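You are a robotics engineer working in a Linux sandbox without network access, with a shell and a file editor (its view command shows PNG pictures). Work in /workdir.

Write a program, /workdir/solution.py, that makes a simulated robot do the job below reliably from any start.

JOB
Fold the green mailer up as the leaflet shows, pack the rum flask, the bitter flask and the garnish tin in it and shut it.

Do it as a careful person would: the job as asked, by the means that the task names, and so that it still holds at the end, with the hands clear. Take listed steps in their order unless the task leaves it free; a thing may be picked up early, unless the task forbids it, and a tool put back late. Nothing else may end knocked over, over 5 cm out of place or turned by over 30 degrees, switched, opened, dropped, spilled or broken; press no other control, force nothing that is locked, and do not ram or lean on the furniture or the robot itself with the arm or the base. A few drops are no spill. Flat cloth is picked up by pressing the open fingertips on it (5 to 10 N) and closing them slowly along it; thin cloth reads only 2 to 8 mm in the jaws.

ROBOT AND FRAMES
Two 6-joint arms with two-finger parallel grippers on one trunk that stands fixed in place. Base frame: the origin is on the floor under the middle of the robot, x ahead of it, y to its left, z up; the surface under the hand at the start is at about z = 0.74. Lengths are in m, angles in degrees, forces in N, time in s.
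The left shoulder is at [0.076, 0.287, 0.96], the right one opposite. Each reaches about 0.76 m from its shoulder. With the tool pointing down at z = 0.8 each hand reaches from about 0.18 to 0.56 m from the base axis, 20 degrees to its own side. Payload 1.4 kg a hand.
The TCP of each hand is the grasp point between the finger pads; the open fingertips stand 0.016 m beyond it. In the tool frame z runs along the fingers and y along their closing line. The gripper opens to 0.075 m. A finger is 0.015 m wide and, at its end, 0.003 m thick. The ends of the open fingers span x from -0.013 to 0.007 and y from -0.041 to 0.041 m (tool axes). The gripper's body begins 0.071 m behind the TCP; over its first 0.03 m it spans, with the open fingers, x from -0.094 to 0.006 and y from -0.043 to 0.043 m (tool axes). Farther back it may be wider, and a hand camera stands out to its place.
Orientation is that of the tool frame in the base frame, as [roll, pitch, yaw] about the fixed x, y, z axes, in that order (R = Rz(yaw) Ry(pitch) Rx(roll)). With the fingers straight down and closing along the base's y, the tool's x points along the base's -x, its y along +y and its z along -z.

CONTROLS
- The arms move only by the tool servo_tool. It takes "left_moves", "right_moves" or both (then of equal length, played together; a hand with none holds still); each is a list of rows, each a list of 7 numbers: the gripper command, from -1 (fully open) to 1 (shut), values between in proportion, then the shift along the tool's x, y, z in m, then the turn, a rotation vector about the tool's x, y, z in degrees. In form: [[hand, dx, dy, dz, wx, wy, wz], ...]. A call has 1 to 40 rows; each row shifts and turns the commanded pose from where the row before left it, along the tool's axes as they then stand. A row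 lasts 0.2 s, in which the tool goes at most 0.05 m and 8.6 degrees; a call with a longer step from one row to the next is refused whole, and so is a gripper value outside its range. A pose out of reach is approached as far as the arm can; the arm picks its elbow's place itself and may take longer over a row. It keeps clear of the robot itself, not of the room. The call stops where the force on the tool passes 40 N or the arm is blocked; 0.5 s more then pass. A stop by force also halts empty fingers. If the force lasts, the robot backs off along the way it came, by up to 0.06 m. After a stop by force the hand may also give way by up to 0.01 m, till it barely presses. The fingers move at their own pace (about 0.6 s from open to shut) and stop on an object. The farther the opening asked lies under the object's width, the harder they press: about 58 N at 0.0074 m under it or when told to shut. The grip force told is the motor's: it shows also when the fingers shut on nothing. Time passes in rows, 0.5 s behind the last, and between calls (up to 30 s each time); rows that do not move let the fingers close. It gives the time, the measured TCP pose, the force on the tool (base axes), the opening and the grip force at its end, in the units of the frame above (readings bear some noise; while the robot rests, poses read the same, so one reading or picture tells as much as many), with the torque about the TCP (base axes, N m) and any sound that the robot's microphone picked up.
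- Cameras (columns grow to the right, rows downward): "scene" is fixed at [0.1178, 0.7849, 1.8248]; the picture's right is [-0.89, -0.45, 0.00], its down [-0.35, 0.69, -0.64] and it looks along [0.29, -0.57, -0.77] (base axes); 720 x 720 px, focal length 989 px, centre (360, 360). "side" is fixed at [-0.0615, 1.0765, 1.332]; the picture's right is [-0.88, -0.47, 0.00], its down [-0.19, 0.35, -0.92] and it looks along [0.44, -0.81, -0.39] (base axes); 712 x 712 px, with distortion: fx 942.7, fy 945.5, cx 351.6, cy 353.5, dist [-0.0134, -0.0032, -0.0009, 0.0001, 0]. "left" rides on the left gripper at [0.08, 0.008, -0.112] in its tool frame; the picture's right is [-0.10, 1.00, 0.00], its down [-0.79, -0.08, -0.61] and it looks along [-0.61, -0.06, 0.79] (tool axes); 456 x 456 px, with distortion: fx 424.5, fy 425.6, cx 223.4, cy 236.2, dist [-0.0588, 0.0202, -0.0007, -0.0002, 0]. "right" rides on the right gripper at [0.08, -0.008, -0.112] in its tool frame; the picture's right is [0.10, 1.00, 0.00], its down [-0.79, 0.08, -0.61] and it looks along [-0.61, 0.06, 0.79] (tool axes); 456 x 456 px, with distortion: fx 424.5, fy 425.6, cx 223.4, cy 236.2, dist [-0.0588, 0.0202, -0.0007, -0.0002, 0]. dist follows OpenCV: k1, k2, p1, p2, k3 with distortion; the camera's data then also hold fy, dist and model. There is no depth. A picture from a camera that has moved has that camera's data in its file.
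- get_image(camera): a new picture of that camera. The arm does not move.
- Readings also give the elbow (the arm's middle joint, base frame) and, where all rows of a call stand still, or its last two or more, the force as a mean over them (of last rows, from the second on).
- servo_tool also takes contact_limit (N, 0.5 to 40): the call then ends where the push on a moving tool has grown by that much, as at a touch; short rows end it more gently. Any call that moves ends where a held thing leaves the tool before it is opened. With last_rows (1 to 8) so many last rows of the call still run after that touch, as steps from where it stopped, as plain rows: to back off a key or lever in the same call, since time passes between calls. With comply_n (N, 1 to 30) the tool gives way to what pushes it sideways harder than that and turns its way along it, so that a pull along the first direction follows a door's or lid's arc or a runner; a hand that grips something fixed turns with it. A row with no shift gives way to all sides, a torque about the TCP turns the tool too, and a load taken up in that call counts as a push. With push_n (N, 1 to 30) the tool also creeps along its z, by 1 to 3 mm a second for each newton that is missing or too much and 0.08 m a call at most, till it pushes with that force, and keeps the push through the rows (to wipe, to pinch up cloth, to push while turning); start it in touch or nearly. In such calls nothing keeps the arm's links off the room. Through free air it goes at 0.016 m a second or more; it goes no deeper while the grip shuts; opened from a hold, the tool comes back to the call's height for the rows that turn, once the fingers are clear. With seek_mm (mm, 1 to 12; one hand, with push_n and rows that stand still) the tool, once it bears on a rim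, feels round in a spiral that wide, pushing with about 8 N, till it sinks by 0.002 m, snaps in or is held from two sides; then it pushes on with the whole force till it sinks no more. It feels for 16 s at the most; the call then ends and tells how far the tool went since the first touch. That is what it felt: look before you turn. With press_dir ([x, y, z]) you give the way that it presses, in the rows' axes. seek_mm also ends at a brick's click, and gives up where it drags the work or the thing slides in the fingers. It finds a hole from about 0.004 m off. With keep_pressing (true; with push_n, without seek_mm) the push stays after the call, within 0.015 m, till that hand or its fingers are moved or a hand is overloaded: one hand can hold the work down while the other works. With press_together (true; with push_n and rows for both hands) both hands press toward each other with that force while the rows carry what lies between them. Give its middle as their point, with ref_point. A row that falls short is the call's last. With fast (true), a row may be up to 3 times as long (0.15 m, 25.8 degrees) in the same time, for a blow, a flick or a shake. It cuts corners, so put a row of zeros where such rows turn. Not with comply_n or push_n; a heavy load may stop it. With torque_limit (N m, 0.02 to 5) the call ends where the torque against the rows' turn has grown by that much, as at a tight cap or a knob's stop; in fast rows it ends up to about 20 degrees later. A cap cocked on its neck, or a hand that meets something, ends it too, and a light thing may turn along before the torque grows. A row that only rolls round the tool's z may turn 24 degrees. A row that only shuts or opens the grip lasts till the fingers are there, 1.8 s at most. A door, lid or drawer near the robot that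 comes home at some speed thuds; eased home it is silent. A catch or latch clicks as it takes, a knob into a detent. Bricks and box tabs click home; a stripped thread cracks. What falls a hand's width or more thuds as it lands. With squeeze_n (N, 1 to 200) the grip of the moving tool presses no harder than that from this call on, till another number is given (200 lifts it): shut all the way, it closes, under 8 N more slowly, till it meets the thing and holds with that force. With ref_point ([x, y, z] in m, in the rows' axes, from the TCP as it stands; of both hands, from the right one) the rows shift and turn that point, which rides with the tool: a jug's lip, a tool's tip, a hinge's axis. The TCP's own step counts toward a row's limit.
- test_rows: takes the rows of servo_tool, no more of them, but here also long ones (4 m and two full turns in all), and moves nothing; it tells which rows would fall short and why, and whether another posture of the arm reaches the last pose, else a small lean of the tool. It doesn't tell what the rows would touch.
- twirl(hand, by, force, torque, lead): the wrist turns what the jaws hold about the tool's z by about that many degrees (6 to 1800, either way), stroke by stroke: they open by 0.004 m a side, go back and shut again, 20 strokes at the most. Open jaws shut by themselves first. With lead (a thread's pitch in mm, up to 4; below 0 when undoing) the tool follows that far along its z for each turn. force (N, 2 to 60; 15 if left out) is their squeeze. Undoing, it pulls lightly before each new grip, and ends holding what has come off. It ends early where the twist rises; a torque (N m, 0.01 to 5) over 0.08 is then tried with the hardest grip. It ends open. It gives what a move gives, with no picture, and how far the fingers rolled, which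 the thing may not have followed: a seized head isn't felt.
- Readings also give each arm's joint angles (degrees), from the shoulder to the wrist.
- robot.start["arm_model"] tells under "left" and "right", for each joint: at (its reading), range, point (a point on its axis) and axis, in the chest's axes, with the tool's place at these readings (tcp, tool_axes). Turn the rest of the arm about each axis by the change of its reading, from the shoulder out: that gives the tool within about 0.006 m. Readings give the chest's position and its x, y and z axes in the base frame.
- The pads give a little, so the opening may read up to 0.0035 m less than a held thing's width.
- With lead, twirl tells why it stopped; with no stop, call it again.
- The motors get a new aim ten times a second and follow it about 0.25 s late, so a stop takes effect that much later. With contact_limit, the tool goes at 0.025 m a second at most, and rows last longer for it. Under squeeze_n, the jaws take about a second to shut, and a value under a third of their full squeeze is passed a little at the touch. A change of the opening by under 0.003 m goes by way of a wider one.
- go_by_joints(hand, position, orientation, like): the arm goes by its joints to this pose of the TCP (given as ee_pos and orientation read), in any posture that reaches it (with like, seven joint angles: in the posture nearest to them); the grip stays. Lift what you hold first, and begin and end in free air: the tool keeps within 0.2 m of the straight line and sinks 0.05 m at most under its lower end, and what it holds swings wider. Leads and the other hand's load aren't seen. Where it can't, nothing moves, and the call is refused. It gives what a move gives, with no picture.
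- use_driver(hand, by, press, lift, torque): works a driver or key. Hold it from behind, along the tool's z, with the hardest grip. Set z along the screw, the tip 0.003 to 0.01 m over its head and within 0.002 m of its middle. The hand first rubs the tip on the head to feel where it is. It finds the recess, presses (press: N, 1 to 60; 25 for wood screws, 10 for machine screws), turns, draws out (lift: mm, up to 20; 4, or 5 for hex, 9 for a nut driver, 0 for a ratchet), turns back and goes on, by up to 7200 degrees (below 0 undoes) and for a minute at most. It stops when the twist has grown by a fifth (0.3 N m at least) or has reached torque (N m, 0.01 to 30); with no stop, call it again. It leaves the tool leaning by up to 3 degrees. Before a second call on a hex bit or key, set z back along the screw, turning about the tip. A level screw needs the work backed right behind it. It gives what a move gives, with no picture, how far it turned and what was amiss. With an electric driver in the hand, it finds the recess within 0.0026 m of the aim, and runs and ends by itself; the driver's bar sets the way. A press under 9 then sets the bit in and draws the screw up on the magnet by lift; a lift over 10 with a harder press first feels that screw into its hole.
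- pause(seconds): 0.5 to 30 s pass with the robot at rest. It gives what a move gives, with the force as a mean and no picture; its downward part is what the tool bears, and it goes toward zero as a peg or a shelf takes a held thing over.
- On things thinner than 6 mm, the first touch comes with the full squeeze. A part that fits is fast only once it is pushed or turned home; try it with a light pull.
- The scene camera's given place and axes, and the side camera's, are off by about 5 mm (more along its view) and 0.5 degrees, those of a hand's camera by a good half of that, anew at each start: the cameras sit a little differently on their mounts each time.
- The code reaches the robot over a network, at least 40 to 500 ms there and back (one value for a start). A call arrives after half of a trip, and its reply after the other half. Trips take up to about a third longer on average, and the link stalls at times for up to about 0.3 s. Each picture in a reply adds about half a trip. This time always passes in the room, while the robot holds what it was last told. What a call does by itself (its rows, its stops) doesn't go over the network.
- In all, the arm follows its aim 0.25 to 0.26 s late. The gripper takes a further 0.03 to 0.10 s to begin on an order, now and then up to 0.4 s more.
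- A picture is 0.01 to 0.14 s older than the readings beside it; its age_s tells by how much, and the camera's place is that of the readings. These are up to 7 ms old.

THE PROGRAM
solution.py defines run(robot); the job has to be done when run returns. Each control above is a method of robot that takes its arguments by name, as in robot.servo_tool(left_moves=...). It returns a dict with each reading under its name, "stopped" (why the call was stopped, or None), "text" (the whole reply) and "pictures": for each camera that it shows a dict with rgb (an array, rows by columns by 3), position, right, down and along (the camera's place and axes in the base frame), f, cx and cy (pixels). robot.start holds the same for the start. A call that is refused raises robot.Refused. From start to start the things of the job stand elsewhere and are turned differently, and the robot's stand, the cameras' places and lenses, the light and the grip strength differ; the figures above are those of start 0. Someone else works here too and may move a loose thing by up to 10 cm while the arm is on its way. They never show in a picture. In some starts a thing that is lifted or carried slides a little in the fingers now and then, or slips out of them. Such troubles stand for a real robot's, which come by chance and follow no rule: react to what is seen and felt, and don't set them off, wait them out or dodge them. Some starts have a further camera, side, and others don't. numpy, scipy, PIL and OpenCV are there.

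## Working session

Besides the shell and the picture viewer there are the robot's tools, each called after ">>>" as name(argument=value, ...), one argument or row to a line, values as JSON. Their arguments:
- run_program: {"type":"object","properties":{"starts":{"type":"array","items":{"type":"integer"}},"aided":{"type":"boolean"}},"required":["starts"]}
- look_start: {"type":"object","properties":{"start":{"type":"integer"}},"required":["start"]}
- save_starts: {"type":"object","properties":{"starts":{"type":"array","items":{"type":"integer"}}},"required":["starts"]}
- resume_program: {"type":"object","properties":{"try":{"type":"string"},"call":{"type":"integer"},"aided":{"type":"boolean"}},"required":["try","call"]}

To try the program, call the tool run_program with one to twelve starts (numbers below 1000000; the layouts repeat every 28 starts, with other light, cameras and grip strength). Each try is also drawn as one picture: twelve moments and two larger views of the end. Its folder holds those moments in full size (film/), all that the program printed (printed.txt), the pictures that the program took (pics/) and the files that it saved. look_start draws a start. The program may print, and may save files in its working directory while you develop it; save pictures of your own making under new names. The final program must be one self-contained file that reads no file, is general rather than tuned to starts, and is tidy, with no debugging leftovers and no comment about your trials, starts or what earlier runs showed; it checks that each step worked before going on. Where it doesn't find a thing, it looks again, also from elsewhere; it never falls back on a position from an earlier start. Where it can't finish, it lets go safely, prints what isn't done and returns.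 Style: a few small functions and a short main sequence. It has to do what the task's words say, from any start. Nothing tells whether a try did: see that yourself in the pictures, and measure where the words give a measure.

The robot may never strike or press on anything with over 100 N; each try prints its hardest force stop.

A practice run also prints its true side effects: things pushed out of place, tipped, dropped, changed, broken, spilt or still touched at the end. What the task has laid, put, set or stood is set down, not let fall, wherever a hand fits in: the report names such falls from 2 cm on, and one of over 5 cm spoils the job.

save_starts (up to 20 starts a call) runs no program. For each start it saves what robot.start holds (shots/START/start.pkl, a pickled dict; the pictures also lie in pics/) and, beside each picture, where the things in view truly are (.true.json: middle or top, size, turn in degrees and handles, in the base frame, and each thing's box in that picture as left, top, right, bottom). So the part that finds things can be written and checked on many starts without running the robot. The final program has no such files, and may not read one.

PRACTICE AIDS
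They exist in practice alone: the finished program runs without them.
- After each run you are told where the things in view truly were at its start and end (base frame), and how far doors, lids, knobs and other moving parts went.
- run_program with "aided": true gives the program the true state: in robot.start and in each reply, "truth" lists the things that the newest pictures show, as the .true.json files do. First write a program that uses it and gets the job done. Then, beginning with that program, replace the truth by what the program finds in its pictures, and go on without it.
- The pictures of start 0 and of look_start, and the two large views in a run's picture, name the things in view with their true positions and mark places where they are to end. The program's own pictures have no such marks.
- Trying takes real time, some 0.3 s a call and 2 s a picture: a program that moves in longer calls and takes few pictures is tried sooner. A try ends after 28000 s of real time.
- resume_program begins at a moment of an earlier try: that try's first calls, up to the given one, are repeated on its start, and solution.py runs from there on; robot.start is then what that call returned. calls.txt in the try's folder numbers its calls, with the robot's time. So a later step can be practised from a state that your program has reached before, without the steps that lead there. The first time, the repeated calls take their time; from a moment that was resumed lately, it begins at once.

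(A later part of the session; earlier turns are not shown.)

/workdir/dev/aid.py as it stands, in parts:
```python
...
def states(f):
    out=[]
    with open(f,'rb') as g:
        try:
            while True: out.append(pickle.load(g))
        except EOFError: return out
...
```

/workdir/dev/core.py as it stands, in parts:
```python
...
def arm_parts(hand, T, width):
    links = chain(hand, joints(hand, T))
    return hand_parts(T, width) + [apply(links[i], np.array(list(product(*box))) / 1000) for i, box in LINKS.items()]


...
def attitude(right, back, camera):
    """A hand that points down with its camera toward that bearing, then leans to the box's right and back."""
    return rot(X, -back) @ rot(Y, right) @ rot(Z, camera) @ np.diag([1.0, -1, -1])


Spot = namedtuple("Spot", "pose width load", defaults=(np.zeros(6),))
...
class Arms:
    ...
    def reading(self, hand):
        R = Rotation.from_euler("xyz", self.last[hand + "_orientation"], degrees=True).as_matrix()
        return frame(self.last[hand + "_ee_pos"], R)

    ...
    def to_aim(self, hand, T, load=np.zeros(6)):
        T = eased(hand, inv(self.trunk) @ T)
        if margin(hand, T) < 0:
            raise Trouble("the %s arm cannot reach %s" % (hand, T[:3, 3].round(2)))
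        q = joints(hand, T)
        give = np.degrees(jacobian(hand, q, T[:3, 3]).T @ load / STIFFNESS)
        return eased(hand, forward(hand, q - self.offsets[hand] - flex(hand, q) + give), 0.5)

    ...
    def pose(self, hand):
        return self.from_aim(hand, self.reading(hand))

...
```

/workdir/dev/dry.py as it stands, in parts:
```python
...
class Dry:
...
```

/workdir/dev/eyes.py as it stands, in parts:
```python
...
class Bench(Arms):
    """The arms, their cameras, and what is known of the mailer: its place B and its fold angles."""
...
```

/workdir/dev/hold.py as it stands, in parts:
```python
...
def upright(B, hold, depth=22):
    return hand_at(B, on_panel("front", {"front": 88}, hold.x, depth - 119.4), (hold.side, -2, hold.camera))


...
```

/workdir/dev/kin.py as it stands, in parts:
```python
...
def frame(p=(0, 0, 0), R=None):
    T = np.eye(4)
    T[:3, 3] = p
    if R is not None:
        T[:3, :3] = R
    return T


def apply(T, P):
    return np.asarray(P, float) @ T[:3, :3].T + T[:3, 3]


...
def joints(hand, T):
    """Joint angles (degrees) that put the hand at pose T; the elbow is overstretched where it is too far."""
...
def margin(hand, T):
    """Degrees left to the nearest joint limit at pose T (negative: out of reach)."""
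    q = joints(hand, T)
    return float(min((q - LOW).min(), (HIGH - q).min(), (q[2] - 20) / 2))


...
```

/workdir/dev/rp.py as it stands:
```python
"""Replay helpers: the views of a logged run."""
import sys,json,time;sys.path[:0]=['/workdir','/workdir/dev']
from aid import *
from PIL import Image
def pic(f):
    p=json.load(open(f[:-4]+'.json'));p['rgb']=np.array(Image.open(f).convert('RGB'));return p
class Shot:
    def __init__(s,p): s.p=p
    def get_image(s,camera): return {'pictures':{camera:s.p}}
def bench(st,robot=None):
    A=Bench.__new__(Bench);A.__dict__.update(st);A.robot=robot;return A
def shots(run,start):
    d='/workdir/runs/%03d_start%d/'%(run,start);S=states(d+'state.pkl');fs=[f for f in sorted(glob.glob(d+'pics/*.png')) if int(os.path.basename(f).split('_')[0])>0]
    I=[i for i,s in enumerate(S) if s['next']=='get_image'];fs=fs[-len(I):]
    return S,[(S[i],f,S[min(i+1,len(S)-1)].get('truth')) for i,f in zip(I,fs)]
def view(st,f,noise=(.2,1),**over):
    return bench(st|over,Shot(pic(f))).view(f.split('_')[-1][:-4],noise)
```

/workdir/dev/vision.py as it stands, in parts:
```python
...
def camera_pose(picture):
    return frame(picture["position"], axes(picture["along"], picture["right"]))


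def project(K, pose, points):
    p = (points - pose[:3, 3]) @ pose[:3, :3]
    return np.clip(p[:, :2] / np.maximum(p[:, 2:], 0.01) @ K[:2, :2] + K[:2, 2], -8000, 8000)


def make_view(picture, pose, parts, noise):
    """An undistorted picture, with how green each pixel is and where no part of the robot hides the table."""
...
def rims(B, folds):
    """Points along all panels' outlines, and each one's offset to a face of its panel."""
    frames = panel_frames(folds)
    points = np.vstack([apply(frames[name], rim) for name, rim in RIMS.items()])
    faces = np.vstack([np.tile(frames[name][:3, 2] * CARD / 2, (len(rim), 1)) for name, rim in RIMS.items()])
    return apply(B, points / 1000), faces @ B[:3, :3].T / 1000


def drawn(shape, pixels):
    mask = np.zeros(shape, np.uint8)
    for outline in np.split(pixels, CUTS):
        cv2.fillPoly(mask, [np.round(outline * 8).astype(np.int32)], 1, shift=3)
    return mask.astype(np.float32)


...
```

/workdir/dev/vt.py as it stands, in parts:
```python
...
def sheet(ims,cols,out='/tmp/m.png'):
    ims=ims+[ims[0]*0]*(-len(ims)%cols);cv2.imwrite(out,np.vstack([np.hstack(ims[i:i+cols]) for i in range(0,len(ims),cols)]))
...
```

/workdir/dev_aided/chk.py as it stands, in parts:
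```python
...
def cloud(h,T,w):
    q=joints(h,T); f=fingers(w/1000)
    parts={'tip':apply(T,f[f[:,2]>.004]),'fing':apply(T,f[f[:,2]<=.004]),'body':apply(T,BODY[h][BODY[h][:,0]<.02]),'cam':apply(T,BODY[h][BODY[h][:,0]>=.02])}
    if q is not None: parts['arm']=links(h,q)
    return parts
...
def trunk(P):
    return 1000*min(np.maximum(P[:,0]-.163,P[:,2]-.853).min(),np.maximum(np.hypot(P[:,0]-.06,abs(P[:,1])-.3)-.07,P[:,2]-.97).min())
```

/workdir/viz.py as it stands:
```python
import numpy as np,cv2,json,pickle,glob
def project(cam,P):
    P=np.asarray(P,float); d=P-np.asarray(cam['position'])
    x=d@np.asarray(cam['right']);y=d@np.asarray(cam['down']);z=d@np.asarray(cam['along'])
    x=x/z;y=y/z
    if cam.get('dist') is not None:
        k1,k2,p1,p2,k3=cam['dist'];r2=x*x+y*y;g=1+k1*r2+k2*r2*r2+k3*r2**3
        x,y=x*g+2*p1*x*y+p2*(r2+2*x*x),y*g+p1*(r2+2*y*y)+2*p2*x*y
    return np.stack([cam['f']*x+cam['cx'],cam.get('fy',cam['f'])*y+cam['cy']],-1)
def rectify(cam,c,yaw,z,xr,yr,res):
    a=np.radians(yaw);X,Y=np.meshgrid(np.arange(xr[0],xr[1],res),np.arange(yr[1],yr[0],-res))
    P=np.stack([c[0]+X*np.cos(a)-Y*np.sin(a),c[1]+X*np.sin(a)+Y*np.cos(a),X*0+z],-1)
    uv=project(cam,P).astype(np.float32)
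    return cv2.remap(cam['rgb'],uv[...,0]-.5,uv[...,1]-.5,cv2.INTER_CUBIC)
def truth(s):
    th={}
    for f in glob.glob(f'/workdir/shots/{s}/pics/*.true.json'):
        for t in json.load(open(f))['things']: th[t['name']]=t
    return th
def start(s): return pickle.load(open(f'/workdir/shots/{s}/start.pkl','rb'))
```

```bash
cd /workdir; sed -n '/stage 3/,$p' runs/061_start27/log.txt | grep -v "park\|hover" | cut -c1-170 | head -150
```

```text
== stage 3 crease the tuck flap call 86 t 169
#87 bring:154 r[-115 547 194]e[1 -1 0]F[-1 1 0]w74.8 
#88 pinch:98 l[34 -91 64]e[-1 0 2]F[-1 0 1]w70.9 
  look pinch:99 v3 n382 sh0.98 err[-0.2 -1.9 0.1] fr:21>21(1)/21
#92 pinch:102 l[35 -92 38]e[0 -1 1]F[-1 0 1]w70.9 
#93 pinch:103 l[35 -92 10]e[0 -1 2]F[1 2 1]w70.9 
#94 pinch:104 l[33 -93 13]e[-2 -2 6]F[-2 -3 6]w37.9 fr=27 
#95 pinch:105 l[40 -58 41]e[5 3 -7]F[4 3 0]w10.3 fr=42 box[7 40 1|-1 0 0] 
#96 pinch:106 l[38 -54 50]e[3 4 1]F[3 4 2]w6.3 fr=53 box[6 39 1|-1 0 -1] 
While trying to crease the tuck flap: the front wall is not between the fingers.
#97 get_clear:20 l[39 -53 49]e[1 0 -1]F[-3 -3 0]w25.9 fr=24 box[6 49 0|0 0 0] 
#98 get_clear:21 l[55 -56 136]e[0 0 -1]F[-7 -7 1]w25.9 box[6 49 0|0 0 0] 
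#99 get_clear:20 r[-114 547 193]e[1 0 0]F[-1 0 0]w74.8 box[6 49 0|0 0 0] 
#100 get_clear:21 r[-120 560 282]e[0 1 0]F[0 0 -2]w74.8 box[6 49 0|0 0 0] 
  look  v3 n472 sh0.96 err[-1.7 -0.4 -0.1] fr:21>24(1)/24
#104 bring:154 r[-124 498 195]e[0 -2 1]F[-1 -1 2]w74.8 
#105 pinch:98 l[-35 -90 63]e[0 0 1]F[2 2 0]w71.0 
  look pinch:99 v3 n389 sh0.94 err[-0.3 0.0 -0.1] fr:24>24(1)/24
#109 pinch:102 l[-35 -89 38]e[0 1 1]F[-2 -3 1]w71.0 
#110 pinch:103 l[-34 -90 7]e[1 0 0]F[3 3 1]w71.0 
#111 pinch:104 l[-37 -90 13]e[-2 1 5]F[3 0 7]w39.8 fr=33 
#112 pinch:105 l[-30 -56 39]e[5 3 -6]F[-6 -6 2]w10.9 fr=67 box[7 20 0|0 0 0] 
#113 pinch:106 l[-32 -53 46]e[3 6 1]F[3 3 1]w3.2 fr=80 bk=2 box[5 12 2|-2 0 -2] 
  look pinch:110 v3 n336 sh0.84 err[0.1 -1.7 0.2] !fr:88>86(1)/80 FIX
#117 bring:157 r[-141 484 195]e[0 -2 1]F[0 1 -1]w74.8 box[0 1 2|-2 0 0] 
#118 bring:159 l[-36 -61 47]e[-1 3 1]F[1 0 0]w3.4 box[-4 5 2|-2 0 4] 
#119 let_go:118 l[-36 -89 31]e[0 1 1]F[1 -1 0]w43.2 fr=44 bk=-0 box[-2 8 0|0 0 2] 
#120 let_go:119 l[-34 -90 92]e[2 0 -3]F[0 5 -1]w43.2 box[-2 8 0|0 0 2] 
  look let_go:121 v3 n526 sh0.97 err[-1.7 -1.5 0.0] fr:48>44(1)/44
#124 bring:154 r[-491 1 195]e[2 0 1]F[0 0 0]w74.8 
#125 pinch:98 l[-34 -89 76]e[1 0 -1]F[0 -1 0]w49.4 
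  look pinch:99 v3 n481 sh0.97 err[0.3 -0.2 0.0] fr:44>43(1)/44
#129 pinch:102 l[-35 -90 53]e[0 -1 1]F[0 2 2]w49.4 
#130 pinch:103 l[-35 -89 22]e[0 0 1]F[0 0 0]w49.4 
#131 pinch:104 l[-36 -86 26]e[-1 4 5]F[-1 4 6]w20.7 fr=52 
#132 pinch:105 l[-34 -57 36]e[1 2 -6]F[0 -4 0]w2.6 fr=87 
#133 pinch:106 l[-34 -57 43]e[1 1 1]F[-1 4 0]w2.6 fr=83 bk=3 box[0 2 4|-3 0 0] 
  look pinch:110 v3 n386 sh0.93 err[-0.7 -0.7 0.1] !fr:88>87(1)/83
#137 bring:157 r[-492 2 194]e[2 0 0]F[-1 0 0]w74.8 box[1 0 4|-3 0 0] 
#138 bring:159 l[-35 -56 44]e[-1 3 1]F[-2 1 1]w2.6 fr=82 box[0 5 5|-3 1 1] 
#139 let_go:118 l[-35 -88 27]e[0 1 0]F[-1 2 2]w45.8 fr=46 bk=0 box[0 9 0|0 0 0] 
#140 let_go:119 l[-33 -87 90]e[1 2 -2]F[2 -1 -2]w45.8 box[0 9 0|0 0 0] 
  look let_go:121 v3 n574 sh0.92 err[0.9 0.5 0.0] fr:48>46(1)/46
#144 ratchet:27 r[-118 -487 194]e[1 1 0]F[0 0 0]w74.8 
#145 ratchet:28 l[37 261 60]e[2 1 0]F[-8 -4 0]w74.8 
  look ratchet:29 v3 n269 sh0.80 err[-1.7 0.3 -0.2] flap:0>1(2)/0
#149 ratchet:33 l[36 263 11]e[1 3 2]F[-1 -2 1]w74.8 
#150 ratchet:34 l[35 262 1]e[0 2 2]F[-1 1 3]w74.9 
#151 ratchet:35 l[35 261 -1]e[0 0 -2]F[-1 1 14]w74.5 
#152 ratchet:36 l[36 255 -1]e[1 1 -2]F[-2 2 13]w61.0 
#153 ratchet:38 l[36 241 14]e[1 -5 -7]F[-3 2 10]w42.0 flap=8 
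#154 ratchet:39 l[36 253 24]e[1 6 4]F[1 2 12]w74.2 
#155 ratchet:40 l[36 261 31]e[1 1 1]F[-4 -1 0]w74.9 
  look ratchet:42 v3 n258 sh0.78 err[-1.4 1.1 0.0] flap:8>8(2)/8
#159 ratchet:33 l[35 260 11]e[0 0 2]F[-4 -3 2]w74.9 
#160 ratchet:34 l[35 261 1]e[0 1 2]F[-4 -1 2]w74.9 
#161 ratchet:35 l[35 260 -1]e[0 0 -1]F[-2 -2 11]w74.8 
#162 ratchet:36 l[36 255 -1]e[1 1 -2]F[-1 1 14]w62.5 
#163 ratchet:38 l[36 247 18]e[1 0 -4]F[-3 4 12]w52.8 flap=48 
#164 ratchet:39 l[36 255 24]e[1 7 4]F[3 4 11]w74.2 flap=20 
#165 ratchet:40 l[36 261 31]e[1 1 1]F[-3 -1 -1]w75.0 
  look ratchet:42 v3 n248 sh0.81 err[-1.1 0.7 0.0] flap:15>19(1)/20
#169 ratchet:43 l[35 262 90]e[0 2 0]F[0 1 -3]w75.0 
== stage 4 raise the back wall call 170 t 301
#171 raise_back:55 l[-30 308 66]e[0 1 0]F[-2 -8 2]w32.0 
#172 raise_back:56 r[-1 0 70]e[-1 0 0]F[5 6 -1]w0.0 
  look raise_back:57 v3 n438 sh0.99 err[-1.2 -1.3 0.2] flap:19>20(1)/20
#176 pin:179<raise_back:58 r[-3 0 15]e[-3 0 1]F[-4 -5 2]w0.0 
#177 pin:180<raise_back:58 r[0 4 5]e[0 4 5]F[-3 -4 4]w0.0 box[2 4 0|0 0 0] 
#178 pin:181<raise_back:58 r[-1 2 -2]e[-1 2 -5]F[-2 -3 18]w0.0 box[2 4 0|0 0 0] 
#179 raise_back:59 l[-31 308 6]e[-1 1 0]F[-2 -4 2]w0.1 box[2 4 0|0 0 0] 
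#180 raise_back:60 l[-30 276 3]e[0 4 -2]F[0 4 -1]w0.1 flap=21 box[2 4 0|0 0 0] 
#181 raise_back:61 l[-30 6 209]e[0 2 -1]F[1 2 1]w0.1 bk=92 lid=10 flap=28 box[2 4 0|0 0 0] 
#182 raise_back:63 l[-30 185 99]e[0 1 -1]F[1 2 0]w0.1 bk=42 lid=1 flap=21 box[3 4 0|0 0 0] 
#183 raise_back:64 l[-30 -11 124]e[0 5 1]F[0 4 7]w0.1 bk=121 flap=-20 box[3 4 0|0 0 0] 
#184 raise_back:65 l[-29 185 148]e[1 2 0]F[-1 -3 0]w0.1 bk=58 flap=-2 box[3 4 0|0 0 0] 
#185 unpin:185<raise_back:67 r[0 3 6]e[0 3 3]F[2 3 2]w0.0 box[3 4 0|0 0 0] 
#186 unpin:186<raise_back:67 r[-1 1 47]e[-1 1 -1]F[-3 -4 -1]w0.0 box[3 4 0|0 0 0] 
  look raise_back:68 v3 n168 sh0.82 err[-2.4 -1.8 0.3] bk:58>57(1)/58 lid:0>2(1)/1 flap:20>4(2)/-2
#190 raise_back:70 l[-29 196 223]e[1 2 0]F[1 0 -1]w0.1 
#191 raise_back:71 r[-118 -485 192]e[-1 0 -2]F[2 0 0]w75.0 
#192 raise_back:72 l[-27 57 224]e[3 2 2]F[-3 1 -2]w75.3 
  look raise_back:73 v3 n541 sh0.87 err[-2.7 1.5 0.2] fr:46>45(2)/46 bk:57>58(1)/58 lid:2>0(1)/1 flap:4>-1(1)/-2
== stage 5 stand the back wall up call 196 t 352
#197 bring:154 r[-119 -488 192]e[-1 0 -2]F[1 1 0]w75.0 box[3 -1 0|0 0 0] 
#198 pinch:98 l[-36 -86 78]e[-1 3 0]F[-3 2 1]w47.7 box[3 -1 0|0 0 0] 
  look pinch:99 v3 n484 sh0.84 err[-0.5 0.7 0.2] fr:45>45(1)/46
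#202 pinch:102 l[-36 -87 52]e[-1 2 -1]F[0 0 1]w47.7 
#203 pinch:103 l[-34 -87 23]e[1 3 0]F[-1 0 0]w47.7 
#204 pinch:104 l[-35 -86 25]e[0 4 2]F[2 -2 6]w22.0 fr=51 
#205 pinch:105 l[-34 -59 38]e[1 2 -4]F[3 -3 1]w2.8 fr=86 bk=54 box[0 -3 2|-2 0 0] 
#206 pinch:106 l[-35 -57 42]e[0 1 -1]F[1 0 0]w2.8 fr=83 box[0 0 3|-4 0 0] 
  look pinch:110 v3 n408 sh0.62 err[0.1 -1.0 -0.4] !fr:88>86(1)/83
#210 bring:157 r[-121 -489 192]e[-1 0 -2]F[1 1 0]w75.0 box[0 -1 4|-4 0 0] 
#211 bring:159 l[-37 -55 43]e[-2 3 1]F[0 -1 2]w2.8 fr=81 box[-2 5 5|-5 0 1] 
#212 let_go:118 l[-40 -88 26]e[-2 0 0]F[0 0 1]w46.2 fr=47 bk=52 box[-4 2 0|0 0 0] 
#213 let_go:119 l[-40 -88 91]e[-3 0 -1]F[0 0 -2]w46.2 box[-4 2 0|0 0 0] 
  look let_go:121 v3 n446 sh0.98 err[0.8 0.2 0.1] fr:48>47(1)/47 !bk:58>54(1)/52
  look overbend_back:95 v3 n453 sh0.97 err[1.2 -0.4 -0.1] fr:47>47(1)/? bk:58>53(1)/? lid:0>-1(2)/? flap:-1>-2(6)/?
#222 overbend_back:96 l[-172 11 60]e[-2 1 0]F[3 -3 1]w0.1 
#223 pin:179<overbend_back:97 l[-158 10 15]e[-3 0 1]F[0 0 2]w0.1 
#224 pin:180<overbend_back:97 l[-157 11 4]e[-2 1 4]F[0 -3 4]w0.1 box[-1 0 0|4 0 0] 
#225 pin:181<overbend_back:97 l[-160 10 0]e[-5 0 -2]F[0 1 18]w0.1 box[-1 0 0|5 0 0] 
#226 reach_behind_lid:84<overbend_back:98 r[201 145 101]e[-1 -1 -1]F[3 -8 2]w0.1 
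#227 reach_behind_lid:85<overbend_back:98 r[100 150 87]e[0 0 0]F[4 -4 3]w0.1 bk=54 rwing=2 
#228 overbend_back:99 r[99 -29 91]e[-1 2 0]F[-3 5 0]w0.1 lid=4 rwing=3 box[-1 0 0|13 0 0] 
#229 overbend_back:100 r[68 11 56]e[-4 2 3]F[7 -7 2]w0.1 bk=133 rwing=2 
#230 overbend_back:101 r[69 1 29]e[-3 6 -5]F[1 1 20]w0.1 bk=148 lid=2 lbkE=-26 rbkE=-26 
#232 overbend_back:104 r[72 84 67]e[0 -2 1]F[-4 6 -1]w0.1 bk=95 lbkE=-33 rbkE=-31 
#233 overbend_back:105 r[183 90 72]e[1 -1 -3]F[-3 7 -3]w0.1 box[-1 0 0|11 0 0] 
#234 unpin:185<overbend_back:106 l[-157 11 5]e[-2 1 2]F[0 -1 1]w0.1 box[-1 2 2|90 0 0] 
#235 unpin:186<overbend_back:106 l[-158 11 47]e[-3 1 -1]F[0 0 -2]w0.1 box[-1 2 2|90 0 0] 
  look overbend_back:109 v3 n353 sh0.71 err[-0.1 0.3 0.1] fr:47>47(1)/? bk:86>88(1)/? lid:-1>17(3)/? flap:-2>-2(12)/? !lbkE:0>-0(1)/-33 FIX
== stage 6 fold the right back ear in call 241 t 444
#244 pinch:98 l[-47 -89 78]e[-2 -1 -1]F[-1 2 0]w46.8 
  look pinch:99 v3 n425 sh0.75 err[-1.5 -0.7 0.2] fr:47>47(0)/47 !lid:17>17(1)/2 FIX !rbkE:0>-0(1)/-31 FIX
#248 pinch:102 l[-46 -88 54]e[-1 0 -1]F[1 -1 1]w46.8 
#249 pinch:103 l[-46 -88 24]e[-1 1 0]F[1 0 2]w46.8 
#250 pinch:104 l[-46 -86 25]e[-1 2 1]F[0 -2 9]w22.1 fr=58 bk=93 box[1 0 6|7 0 0] 
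#251 pinch:105 l[-47 -58 41]e[-2 2 -1]F[1 -3 2]w2.8 fr=88 
#252 pinch:106 l[-47 -57 43]e[-2 1 1]F[0 0 1]w2.8 fr=86 
  look pinch:110 v3 n344 sh0.94 err[-0.2 -0.7 0.0]
#256 steady:174 l[-49 -59 41]e[-1 -1 -2]F[2 -2 2]w2.8 
#257 fold_ear:122 r[176 68 86]e[-1 0 1]F[-3 5 0]w0.1 
#258 fold_ear:123 r[137 67 15]e[0 -2 0]F[5 -8 3]w0.1 rbkE=-34 
#259 fold_ear:124 r[53 51 15]e[0 -1 0]F[4 -2 2]w0.1 bk=84 rbkE=-32 
#260 fold_ear:126 r[113 19 17]e[-1 0 1]F[0 -1 0]w0.1 
#261 fold_ear:127 r[138 17 84]e[-1 -1 -2]F[-4 3 -3]w0.1 
  look fold_ear:129 v3 n331 sh0.85 err[-0.1 -0.6 0.2] bk:88>83(1)/84 lid:2>3(1)/? rbkE:90>106(8)/?
== stage 7 fold the right front ear in call 266 t 485
#267 fold_ear:122 r[178 -70 84]e[1 -1 -1]F[-1 0 -2]w0.0 
#268 fold_ear:123 r[177 -70 33]e[40 -1 18]F[-1 0 1]w0.0 RIGHT HAND OUT OF REACH, APPROACHED AS FAR AS THE ARM CAN: ROW 4 (ROW 4: THE ARM WOULD MEET THE ROBOT'S BODY; SHOR
While trying to fold the right front ear in: an arm fell short of its aim.
#269 get_clear:20 l[-49 -59 41]e[-1 0 0]F[0 3 -1]w22.7 fr=52 box[2 18 4|-4 0 -4] 
#270 get_clear:21 l[-74 -60 122]e[-1 0 -2]F[-1 1 -1]w22.7 fr=50 box[0 21 0|1 0 -5] 
#271 get_clear:20 r[177 -69 32]e[0 0 -1]F[0 1 1]w19.9 box[0 21 0|1 0 -5] 
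#272 get_clear:21 r[194 -94 111]e[-1 -1 -3]F[0 1 -1]w19.9 box[0 21 0|1 0 -5] 
  look  v3 n364 sh0.86 err[-0.4 -2.0 0.3] fr:88>50(1)/50 bk:83>85(1)/? lid:3>3(2)/1 flap:-2>-2(12)/-2
#276 bring:154 r[524 -59 193]e[-2 1 -1]F[-1 2 0]w74.8 
#277 pinch:98 l[-35 -87 82]e[0 0 0]F[0 0 2]w43.8 
  look pinch:99 v3 n404 sh0.89 err[0.2 -0.1 0.0] fr:50>50(1)/50
#281 pinch:102 l[-35 -88 56]e[0 -1 0]F[0 -2 1]w43.8 
#282 pinch:103 l[-36 -87 26]e[-1 0 -1]F[-1 0 1]w43.8 
#283 pinch:104 l[-37 -78 29]e[-2 9 2]F[4 -1 13]w14.2 fr=64 
#284 pinch:105 l[-36 -63 39]e[-1 -3 -3]F[1 -4 2]w2.7 fr=85 lid=1 box[0 -6 5|-4 0 0] 
#285 pinch:106 l[-38 -59 42]e[-3 -1 0]F[1 0 0]w2.7 fr=82 box[-1 -1 6|-6 0 0] 
  look pinch:110 v3 n502 sh0.71 err[-1.7 -2.4 -0.5] !fr:88>87(1)/82 FIX
#289 bring:157 r[527 -55 193]e[-2 0 -1]F[0 2 -1]w74.8 box[2 -1 6|-6 0 0] 
#290 bring:159 l[-36 -53 43]e[-1 5 1]F[-2 -2 1]w2.7 fr=80 bk=88 box[-1 6 6|-6 0 0] 
#291 let_go:118 l[-39 -87 26]e[-3 1 -1]F[-1 1 1]w46.9 fr=50 lbkE=-31 box[-3 2 0|0 0 0] 
```

```bash
cd /workdir; for s in 26 7 27 0; do python3 - $s <<'E'
import sys,glob,os,time
d='/workdir/runs/061_start%s/'%sys.argv[1]
f=sorted(glob.glob(d+'pics/*.png'));t=[os.path.getmtime(x) for x in f]
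print(sys.argv[1],len(f),time.strftime('%X',time.gmtime(min(t))),time.strftime('%X',time.gmtime(max(t))),[ (os.path.basename(x),time.strftime('%X',time.gmtime(os.path.getmtime(x)))) for x in glob.glob(d+'*.*')])
E
done; tail -3 runs/061_start27/calls.txt | cut -c1-200; ls runs/061_start27/pics | sed -n '150,200p' | grep png | tr '\n' ' '
```

```text
26 65 00:00:00 00:00:00 [('state.pkl', '00:35:27'), ('log.txt', '00:35:29'), ('calls.txt', '00:00:00'), ('solution.py', '00:27:06'), ('printed.txt', '00:35:27'), ('film.png', '00:00:00')]
7 80 00:00:00 00:00:00 [('state.pkl', '00:36:53'), ('log.txt', '00:36:55'), ('calls.txt', '00:00:00'), ('solution.py', '00:27:03'), ('printed.txt', '00:36:53'), ('film.png', '00:00:00')]
27 164 00:00:00 00:00:00 [('state.pkl', '00:50:28'), ('log.txt', '00:50:30'), ('calls.txt', '00:00:00'), ('solution.py', '00:27:06'), ('printed.txt', '00:50:28'), ('film.png', '00:00:00')]
0 80 00:00:00 00:00:00 [('state.pkl', '00:36:32'), ('log.txt', '00:36:33'), ('calls.txt', '00:00:00'), ('solution.py', '00:27:07'), ('printed.txt', '00:36:32'), ('film.png', '00:00:00')]
406 723.8 s get_image
407 724.1 s get_image
408 725.9 s pause
194_scene.png 195_left.png 196_right.png 209_scene.png 210_left.png 211_right.png 215_scene.png 216_left.png 217_right.png 221_scene.png 222_left.png 223_right.png 229_scene.png 230_left.png 231_right.png 236_scene.png 237_left.png 238_right.png 241_scene.png 242_left.png 243_right.png 262_scene.png 263_left.png 264_right.png 269_scene.png 270_left.png 
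```

```bash
cd /workdir; cat > dev/lk.py <<'E'
"""Overlay of logged looks: lk.py run start call..."""
from rp import *
from vt import show,sheet
def looks(run,start):
    S,sh=shots(run,start);out=[]
    for st,f,tr in sh:
        if f.endswith('scene.png'): out.append([])
        if out: out[-1].append((st,f,tr))
    return S,out
def outline(v,B,folds,col=(0,255,255),size=400,crop=True):
    im=v.rgb[...,::-1].copy();im[v.clear==0]=im[v.clear==0]*.7+(40,0,40);u=project(v.K,v.pose,rims(B,folds)[0]);k=2;im=cv2.resize(im,None,fx=k,fy=k)
    for p in u[::2]: cv2.circle(im,tuple(np.round(p*k+.5).astype(int)),1,col,-1)
    if im.shape[0]>1000 and crop:
        c=np.clip(((u.min(0)+u.max(0))/2*k).astype(int),380,1440-380);im=im[c[1]-380:c[1]+380,c[0]-380:c[0]+380]
    return cv2.resize(im,(size,size),interpolation=cv2.INTER_AREA)
if __name__=='__main__':
    S,L=looks(int(sys.argv[1]),int(sys.argv[2]));ims=[]
    for c in map(int,sys.argv[3:]):
        l=min(L,key=lambda l:abs(l[0][0]['calls']+1-c));after=next(s for s in S if s['calls']>l[-1][0]['calls'])
        row=[outline(view(st,f),after['B'],after['folds'],size=480) for st,f,_ in l];ims+=row+[row[0]*0]*(3-len(row))
    sheet(ims,3)
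E
python3 dev/lk.py 61 27 236 262
```

```text
(no output)
```

View /tmp/m.png

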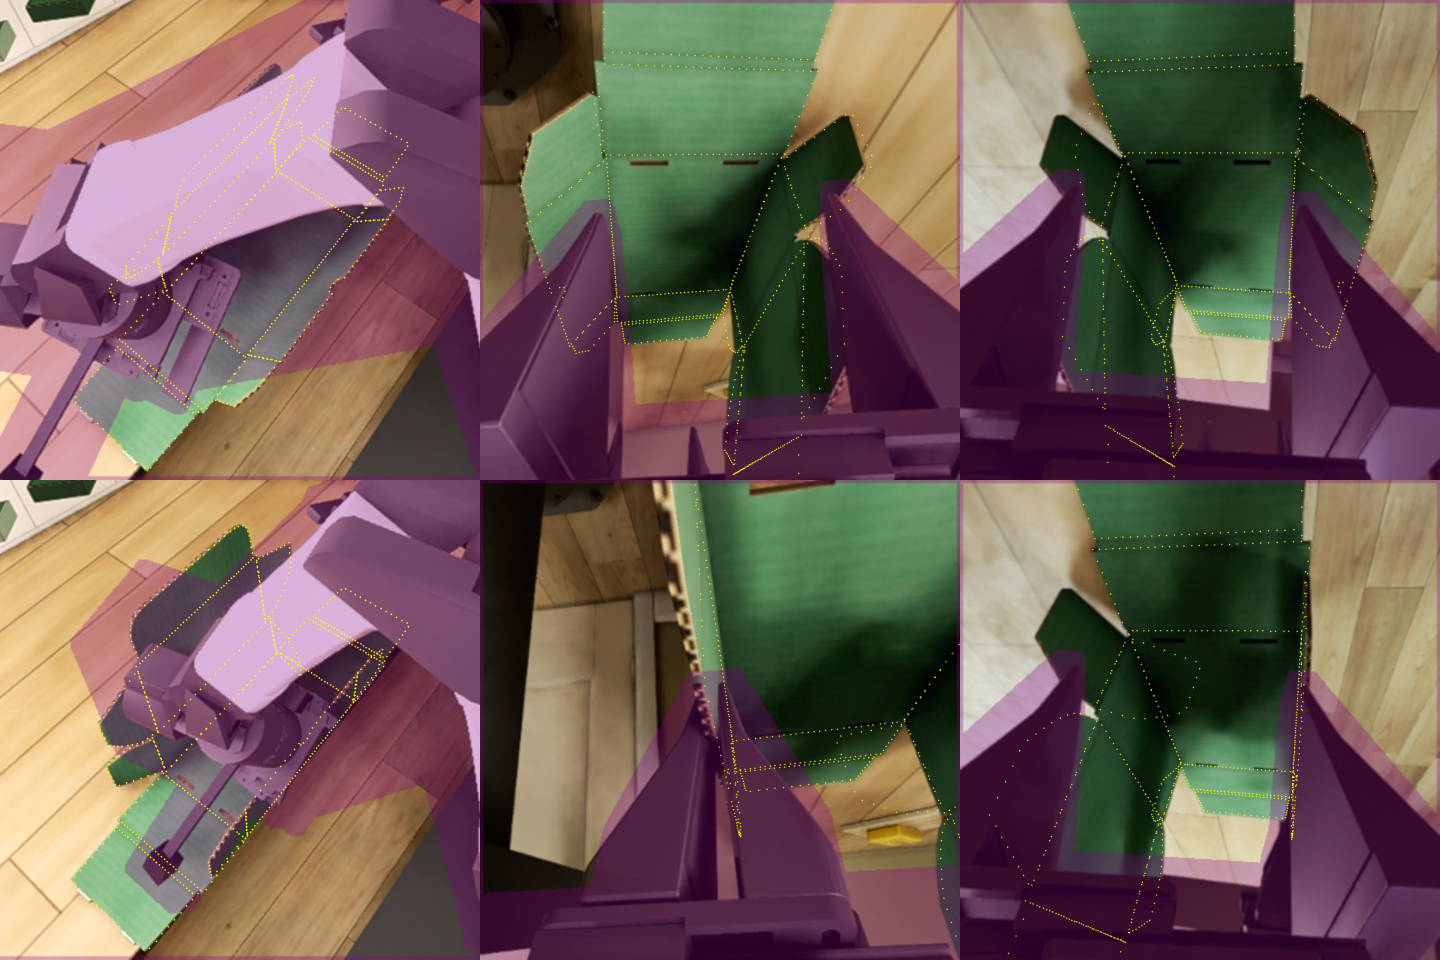

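```bash
cd /workdir; cat > /tmp/obs.py <<'E'
import sys;sys.path[:0]=['/workdir/dev']
from dry import *
def synth(v,B,f):
    m=cv2.GaussianBlur(drawn(v.green.shape,project(v.K,v.pose,rims(B,f)[0])),(0,0),.7);return v._replace(green=m)
def spread(A,P,poses,B,f,names):
    parts=[p for h in SIDE for p in arm_parts(h,poses[h].pose,poses[h].width)]
    vs=[make_view(P['scene'],camera_pose(P['scene']),parts,(.1,1.5))]+[make_view(P[h],poses[h].pose@A.mount[h],parts,(.2,1)) for h in SIDE]
    r=fit([synth(v,B,f) for v in vs],B,f,{'place':8,'yaw':3,**dict.fromkeys(names,12)},(3,));return [r.spread[k] for k in['x','y','yaw']+names]
def parked(h,B,lean,place):
    d=apply(B,.04*Y)-place;return Spot(frame(place,rot(Z,np.degrees(np.arctan2(d[1],d[0])))@attitude(-lean,0,180)),75)
st=[viz.start(s) for s in(0,1,6,8,13,19,23,25)];A=Bench(Dry(0))
f0={**FLAT,'back':86,'front':50,'flap':5,'left back ear':-30,'right back ear':-30}
f1={**f0,'front':88};side=lambda n:{n+k:90 for k in('outer','top','inner','front ear','back ear')}
f2={**f1,**side('right ')};f3={**f2,**side('left ')};f4={**f3,'left wing':92,'right wing':92,'flap':50}
for lean,pl,pr in((15,(.27,.5,.95),(.3,-.27,.95)),(30,(.27,.5,.95),(.3,-.27,.95)),(30,(.3,.53,.92),(.34,-.2,.92)),(25,(.3,.53,.95),(.33,-.2,.95))):
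  print(lean,pl,pr)
  for tag,B,f,s,names in(('free',SIDE_PLACE[1],f0,0,['right back ear','left back ear']),('L holds',SIDE_PLACE[1],f1,-1,['right back ear','right front ear']),('R holds',SIDE_PLACE[-1],f2,1,['left back ear','left front ear']),('L wing',LAST_PLACE,{**f3,'right wing':92},-1,['right wing']),('R wing',LAST_PLACE,f4,1,['left wing']),('end',LAST_PLACE,f4,0,[])):
    poses={'left':parked('left',B,lean,np.array(pl)),'right':parked('right',B,lean,np.array(pr))};m=[round(margin(h,poses[h].pose)) for h in SIDE]
    if s: poses[HAND[s]]=upright(B,Hold(HAND[s],45*s,30*s,90*s-90))
    print('  %8s'%tag,m,np.max([spread(A,d['pictures'],poses,B,f,['back','lid','flap']+names) for d in st],0).round(1))
E
python3 /tmp/obs.py; cat > /tmp/tr.py <<'E'
import sys;sys.path[:0]=['/workdir/dev']
from dry import *
from rp import *
S=states('/workdir/runs/061_start27/state.pkl')
for c in(267,268):
    st=next(s for s in S if s['calls']==c);A=bench(st);h='right'
    for tag,T in(('read',A.reading(h)),('true',A.pose(h)),('goal',A.to_aim(h,A.spot[h].pose))):
        C=cloud(h,T,0);print(c,tag,{k:round(trunk(v[:330] if k=='arm' else v)) for k,v in C.items()},C['cam'][:,0].min().round(3),C['arm'][:330,0].min().round(3),joints(h,T).round())
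print(st['offsets'],st['B'][:3,3])
E
python3 /tmp/tr.py; grep -a "^268" runs/061_start27/calls.txt | cut -c1-400
```

```text
15 (0.27, 0.5, 0.95) (0.3, -0.27, 0.95)
      free [15, 23] [ 1.5  1.3  0.2  1.3  4.3 12.   2.2 11.2]
   L holds [15, 23] [2.1 1.2 0.2 1.3 2.5 4.7 2.2 1.6]
   R holds [12, 24] [ 1.6  1.   0.2  1.5  6.8 12.   4.2  2.8]
    L wing [8, 23] [1.5 1.1 0.3 1.3 2.3 2.9 5.6]
    R wing [8, 23] [ 1.7  0.9  0.2  0.7  2.2 12.   6.6]
       end [8, 23] [ 2.   1.7  0.2  0.6  1.8 12. ]
30 (0.27, 0.5, 0.95) (0.3, -0.27, 0.95)
      free [4, 24] [1.5 1.3 0.1 0.8 1.2 2.7 2.1 1.9]
   L holds [4, 24] [1.9 1.2 0.2 0.8 1.4 2.8 2.1 1.9]
   R holds [1, 27] [1.5 0.9 0.2 1.  1.8 4.7 2.6 5.9]
    L wing [-3, 25] [1.5 1.  0.3 1.2 1.9 2.5 5.5]
    R wing [-3, 25] [1.6 0.9 0.2 0.6 1.  2.7 6. ]
       end [-3, 25] [1.6 1.5 0.2 0.6 0.8 1.2]
30 (0.3, 0.53, 0.92) (0.34, -0.2, 0.92)
      free [-3, 39] [1.3 1.1 0.1 0.7 1.1 8.  2.  1.8]
   L holds [-3, 39] [1.8 1.1 0.2 0.8 1.3 2.8 2.  1.5]
   R holds [-4, 43] [ 1.5  0.9  0.2  1.   1.7 10.7  3.1  3.6]
    L wing [-8, 39] [1.4 1.  0.3 1.  1.7 2.5 5.5]
    R wing [-8, 39] [1.7 1.  0.3 0.9 1.5 8.  8.6]
       end [-8, 39] [1.7 1.5 0.2 0.7 1.2 5.6]
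25 (0.3, 0.53, 0.95) (0.33, -0.2, 0.95)
      free [1, 31] [1.4 1.1 0.1 0.7 1.2 7.4 1.9 1.9]
   L holds [1, 31] [1.8 1.1 0.2 0.8 1.5 3.1 1.9 0.8]
   R holds [-1, 34] [ 1.5  0.9  0.2  0.9  1.8 10.5  2.5  3.1]
    L wing [-5, 31] [1.4 1.  0.3 1.  1.8 2.5 5.5]
    R wing [-5, 31] [1.7 1.  0.3 0.8 1.5 7.7 8.5]
       end [-5, 31] [1.7 1.5 0.2 0.7 1.2 6. ]
267 read {'tip': 138, 'fing': 105, 'body': 80, 'cam': 44, 'arm': 106} 0.156 0.187 [ 56.  22. 123.  -0. 101.  90.]
267 true {'tip': 144, 'fing': 112, 'body': 80, 'cam': 42, 'arm': 105} 0.165 0.194 [ 54.  21. 123.   1. 100.  90.]
267 goal {'tip': 136, 'fing': 103, 'body': 59, 'cam': -6, 'arm': 67} 0.154 0.187 [ 60.  38. 116. -10. 103.  93.]
268 read {'tip': 138, 'fing': 105, 'body': 67, 'cam': 4, 'arm': 75} 0.155 0.186 [ 56.  30. 125. -12. 101.  90.]
268 true {'tip': 145, 'fing': 112, 'body': 73, 'cam': 9, 'arm': 78} 0.165 0.194 [ 54.  30. 126. -10. 100.  90.]
268 goal {'tip': 136, 'fing': 103, 'body': 59, 'cam': -6, 'arm': 67} 0.154 0.187 [ 60.  38. 116. -10. 103.  93.]
{'left': array([ 1.22362937,  0.14071072,  0.76920271, -3.53107391,  0.86816611,  2.00981146]), 'right': array([-2.20279664,  0.59544072,  0.91290495,  0.12486666, -1.6786328 ,  1.25923986])} [0.38720844 0.2505569  0.74      ]
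268 492.4 s servo_tool
```

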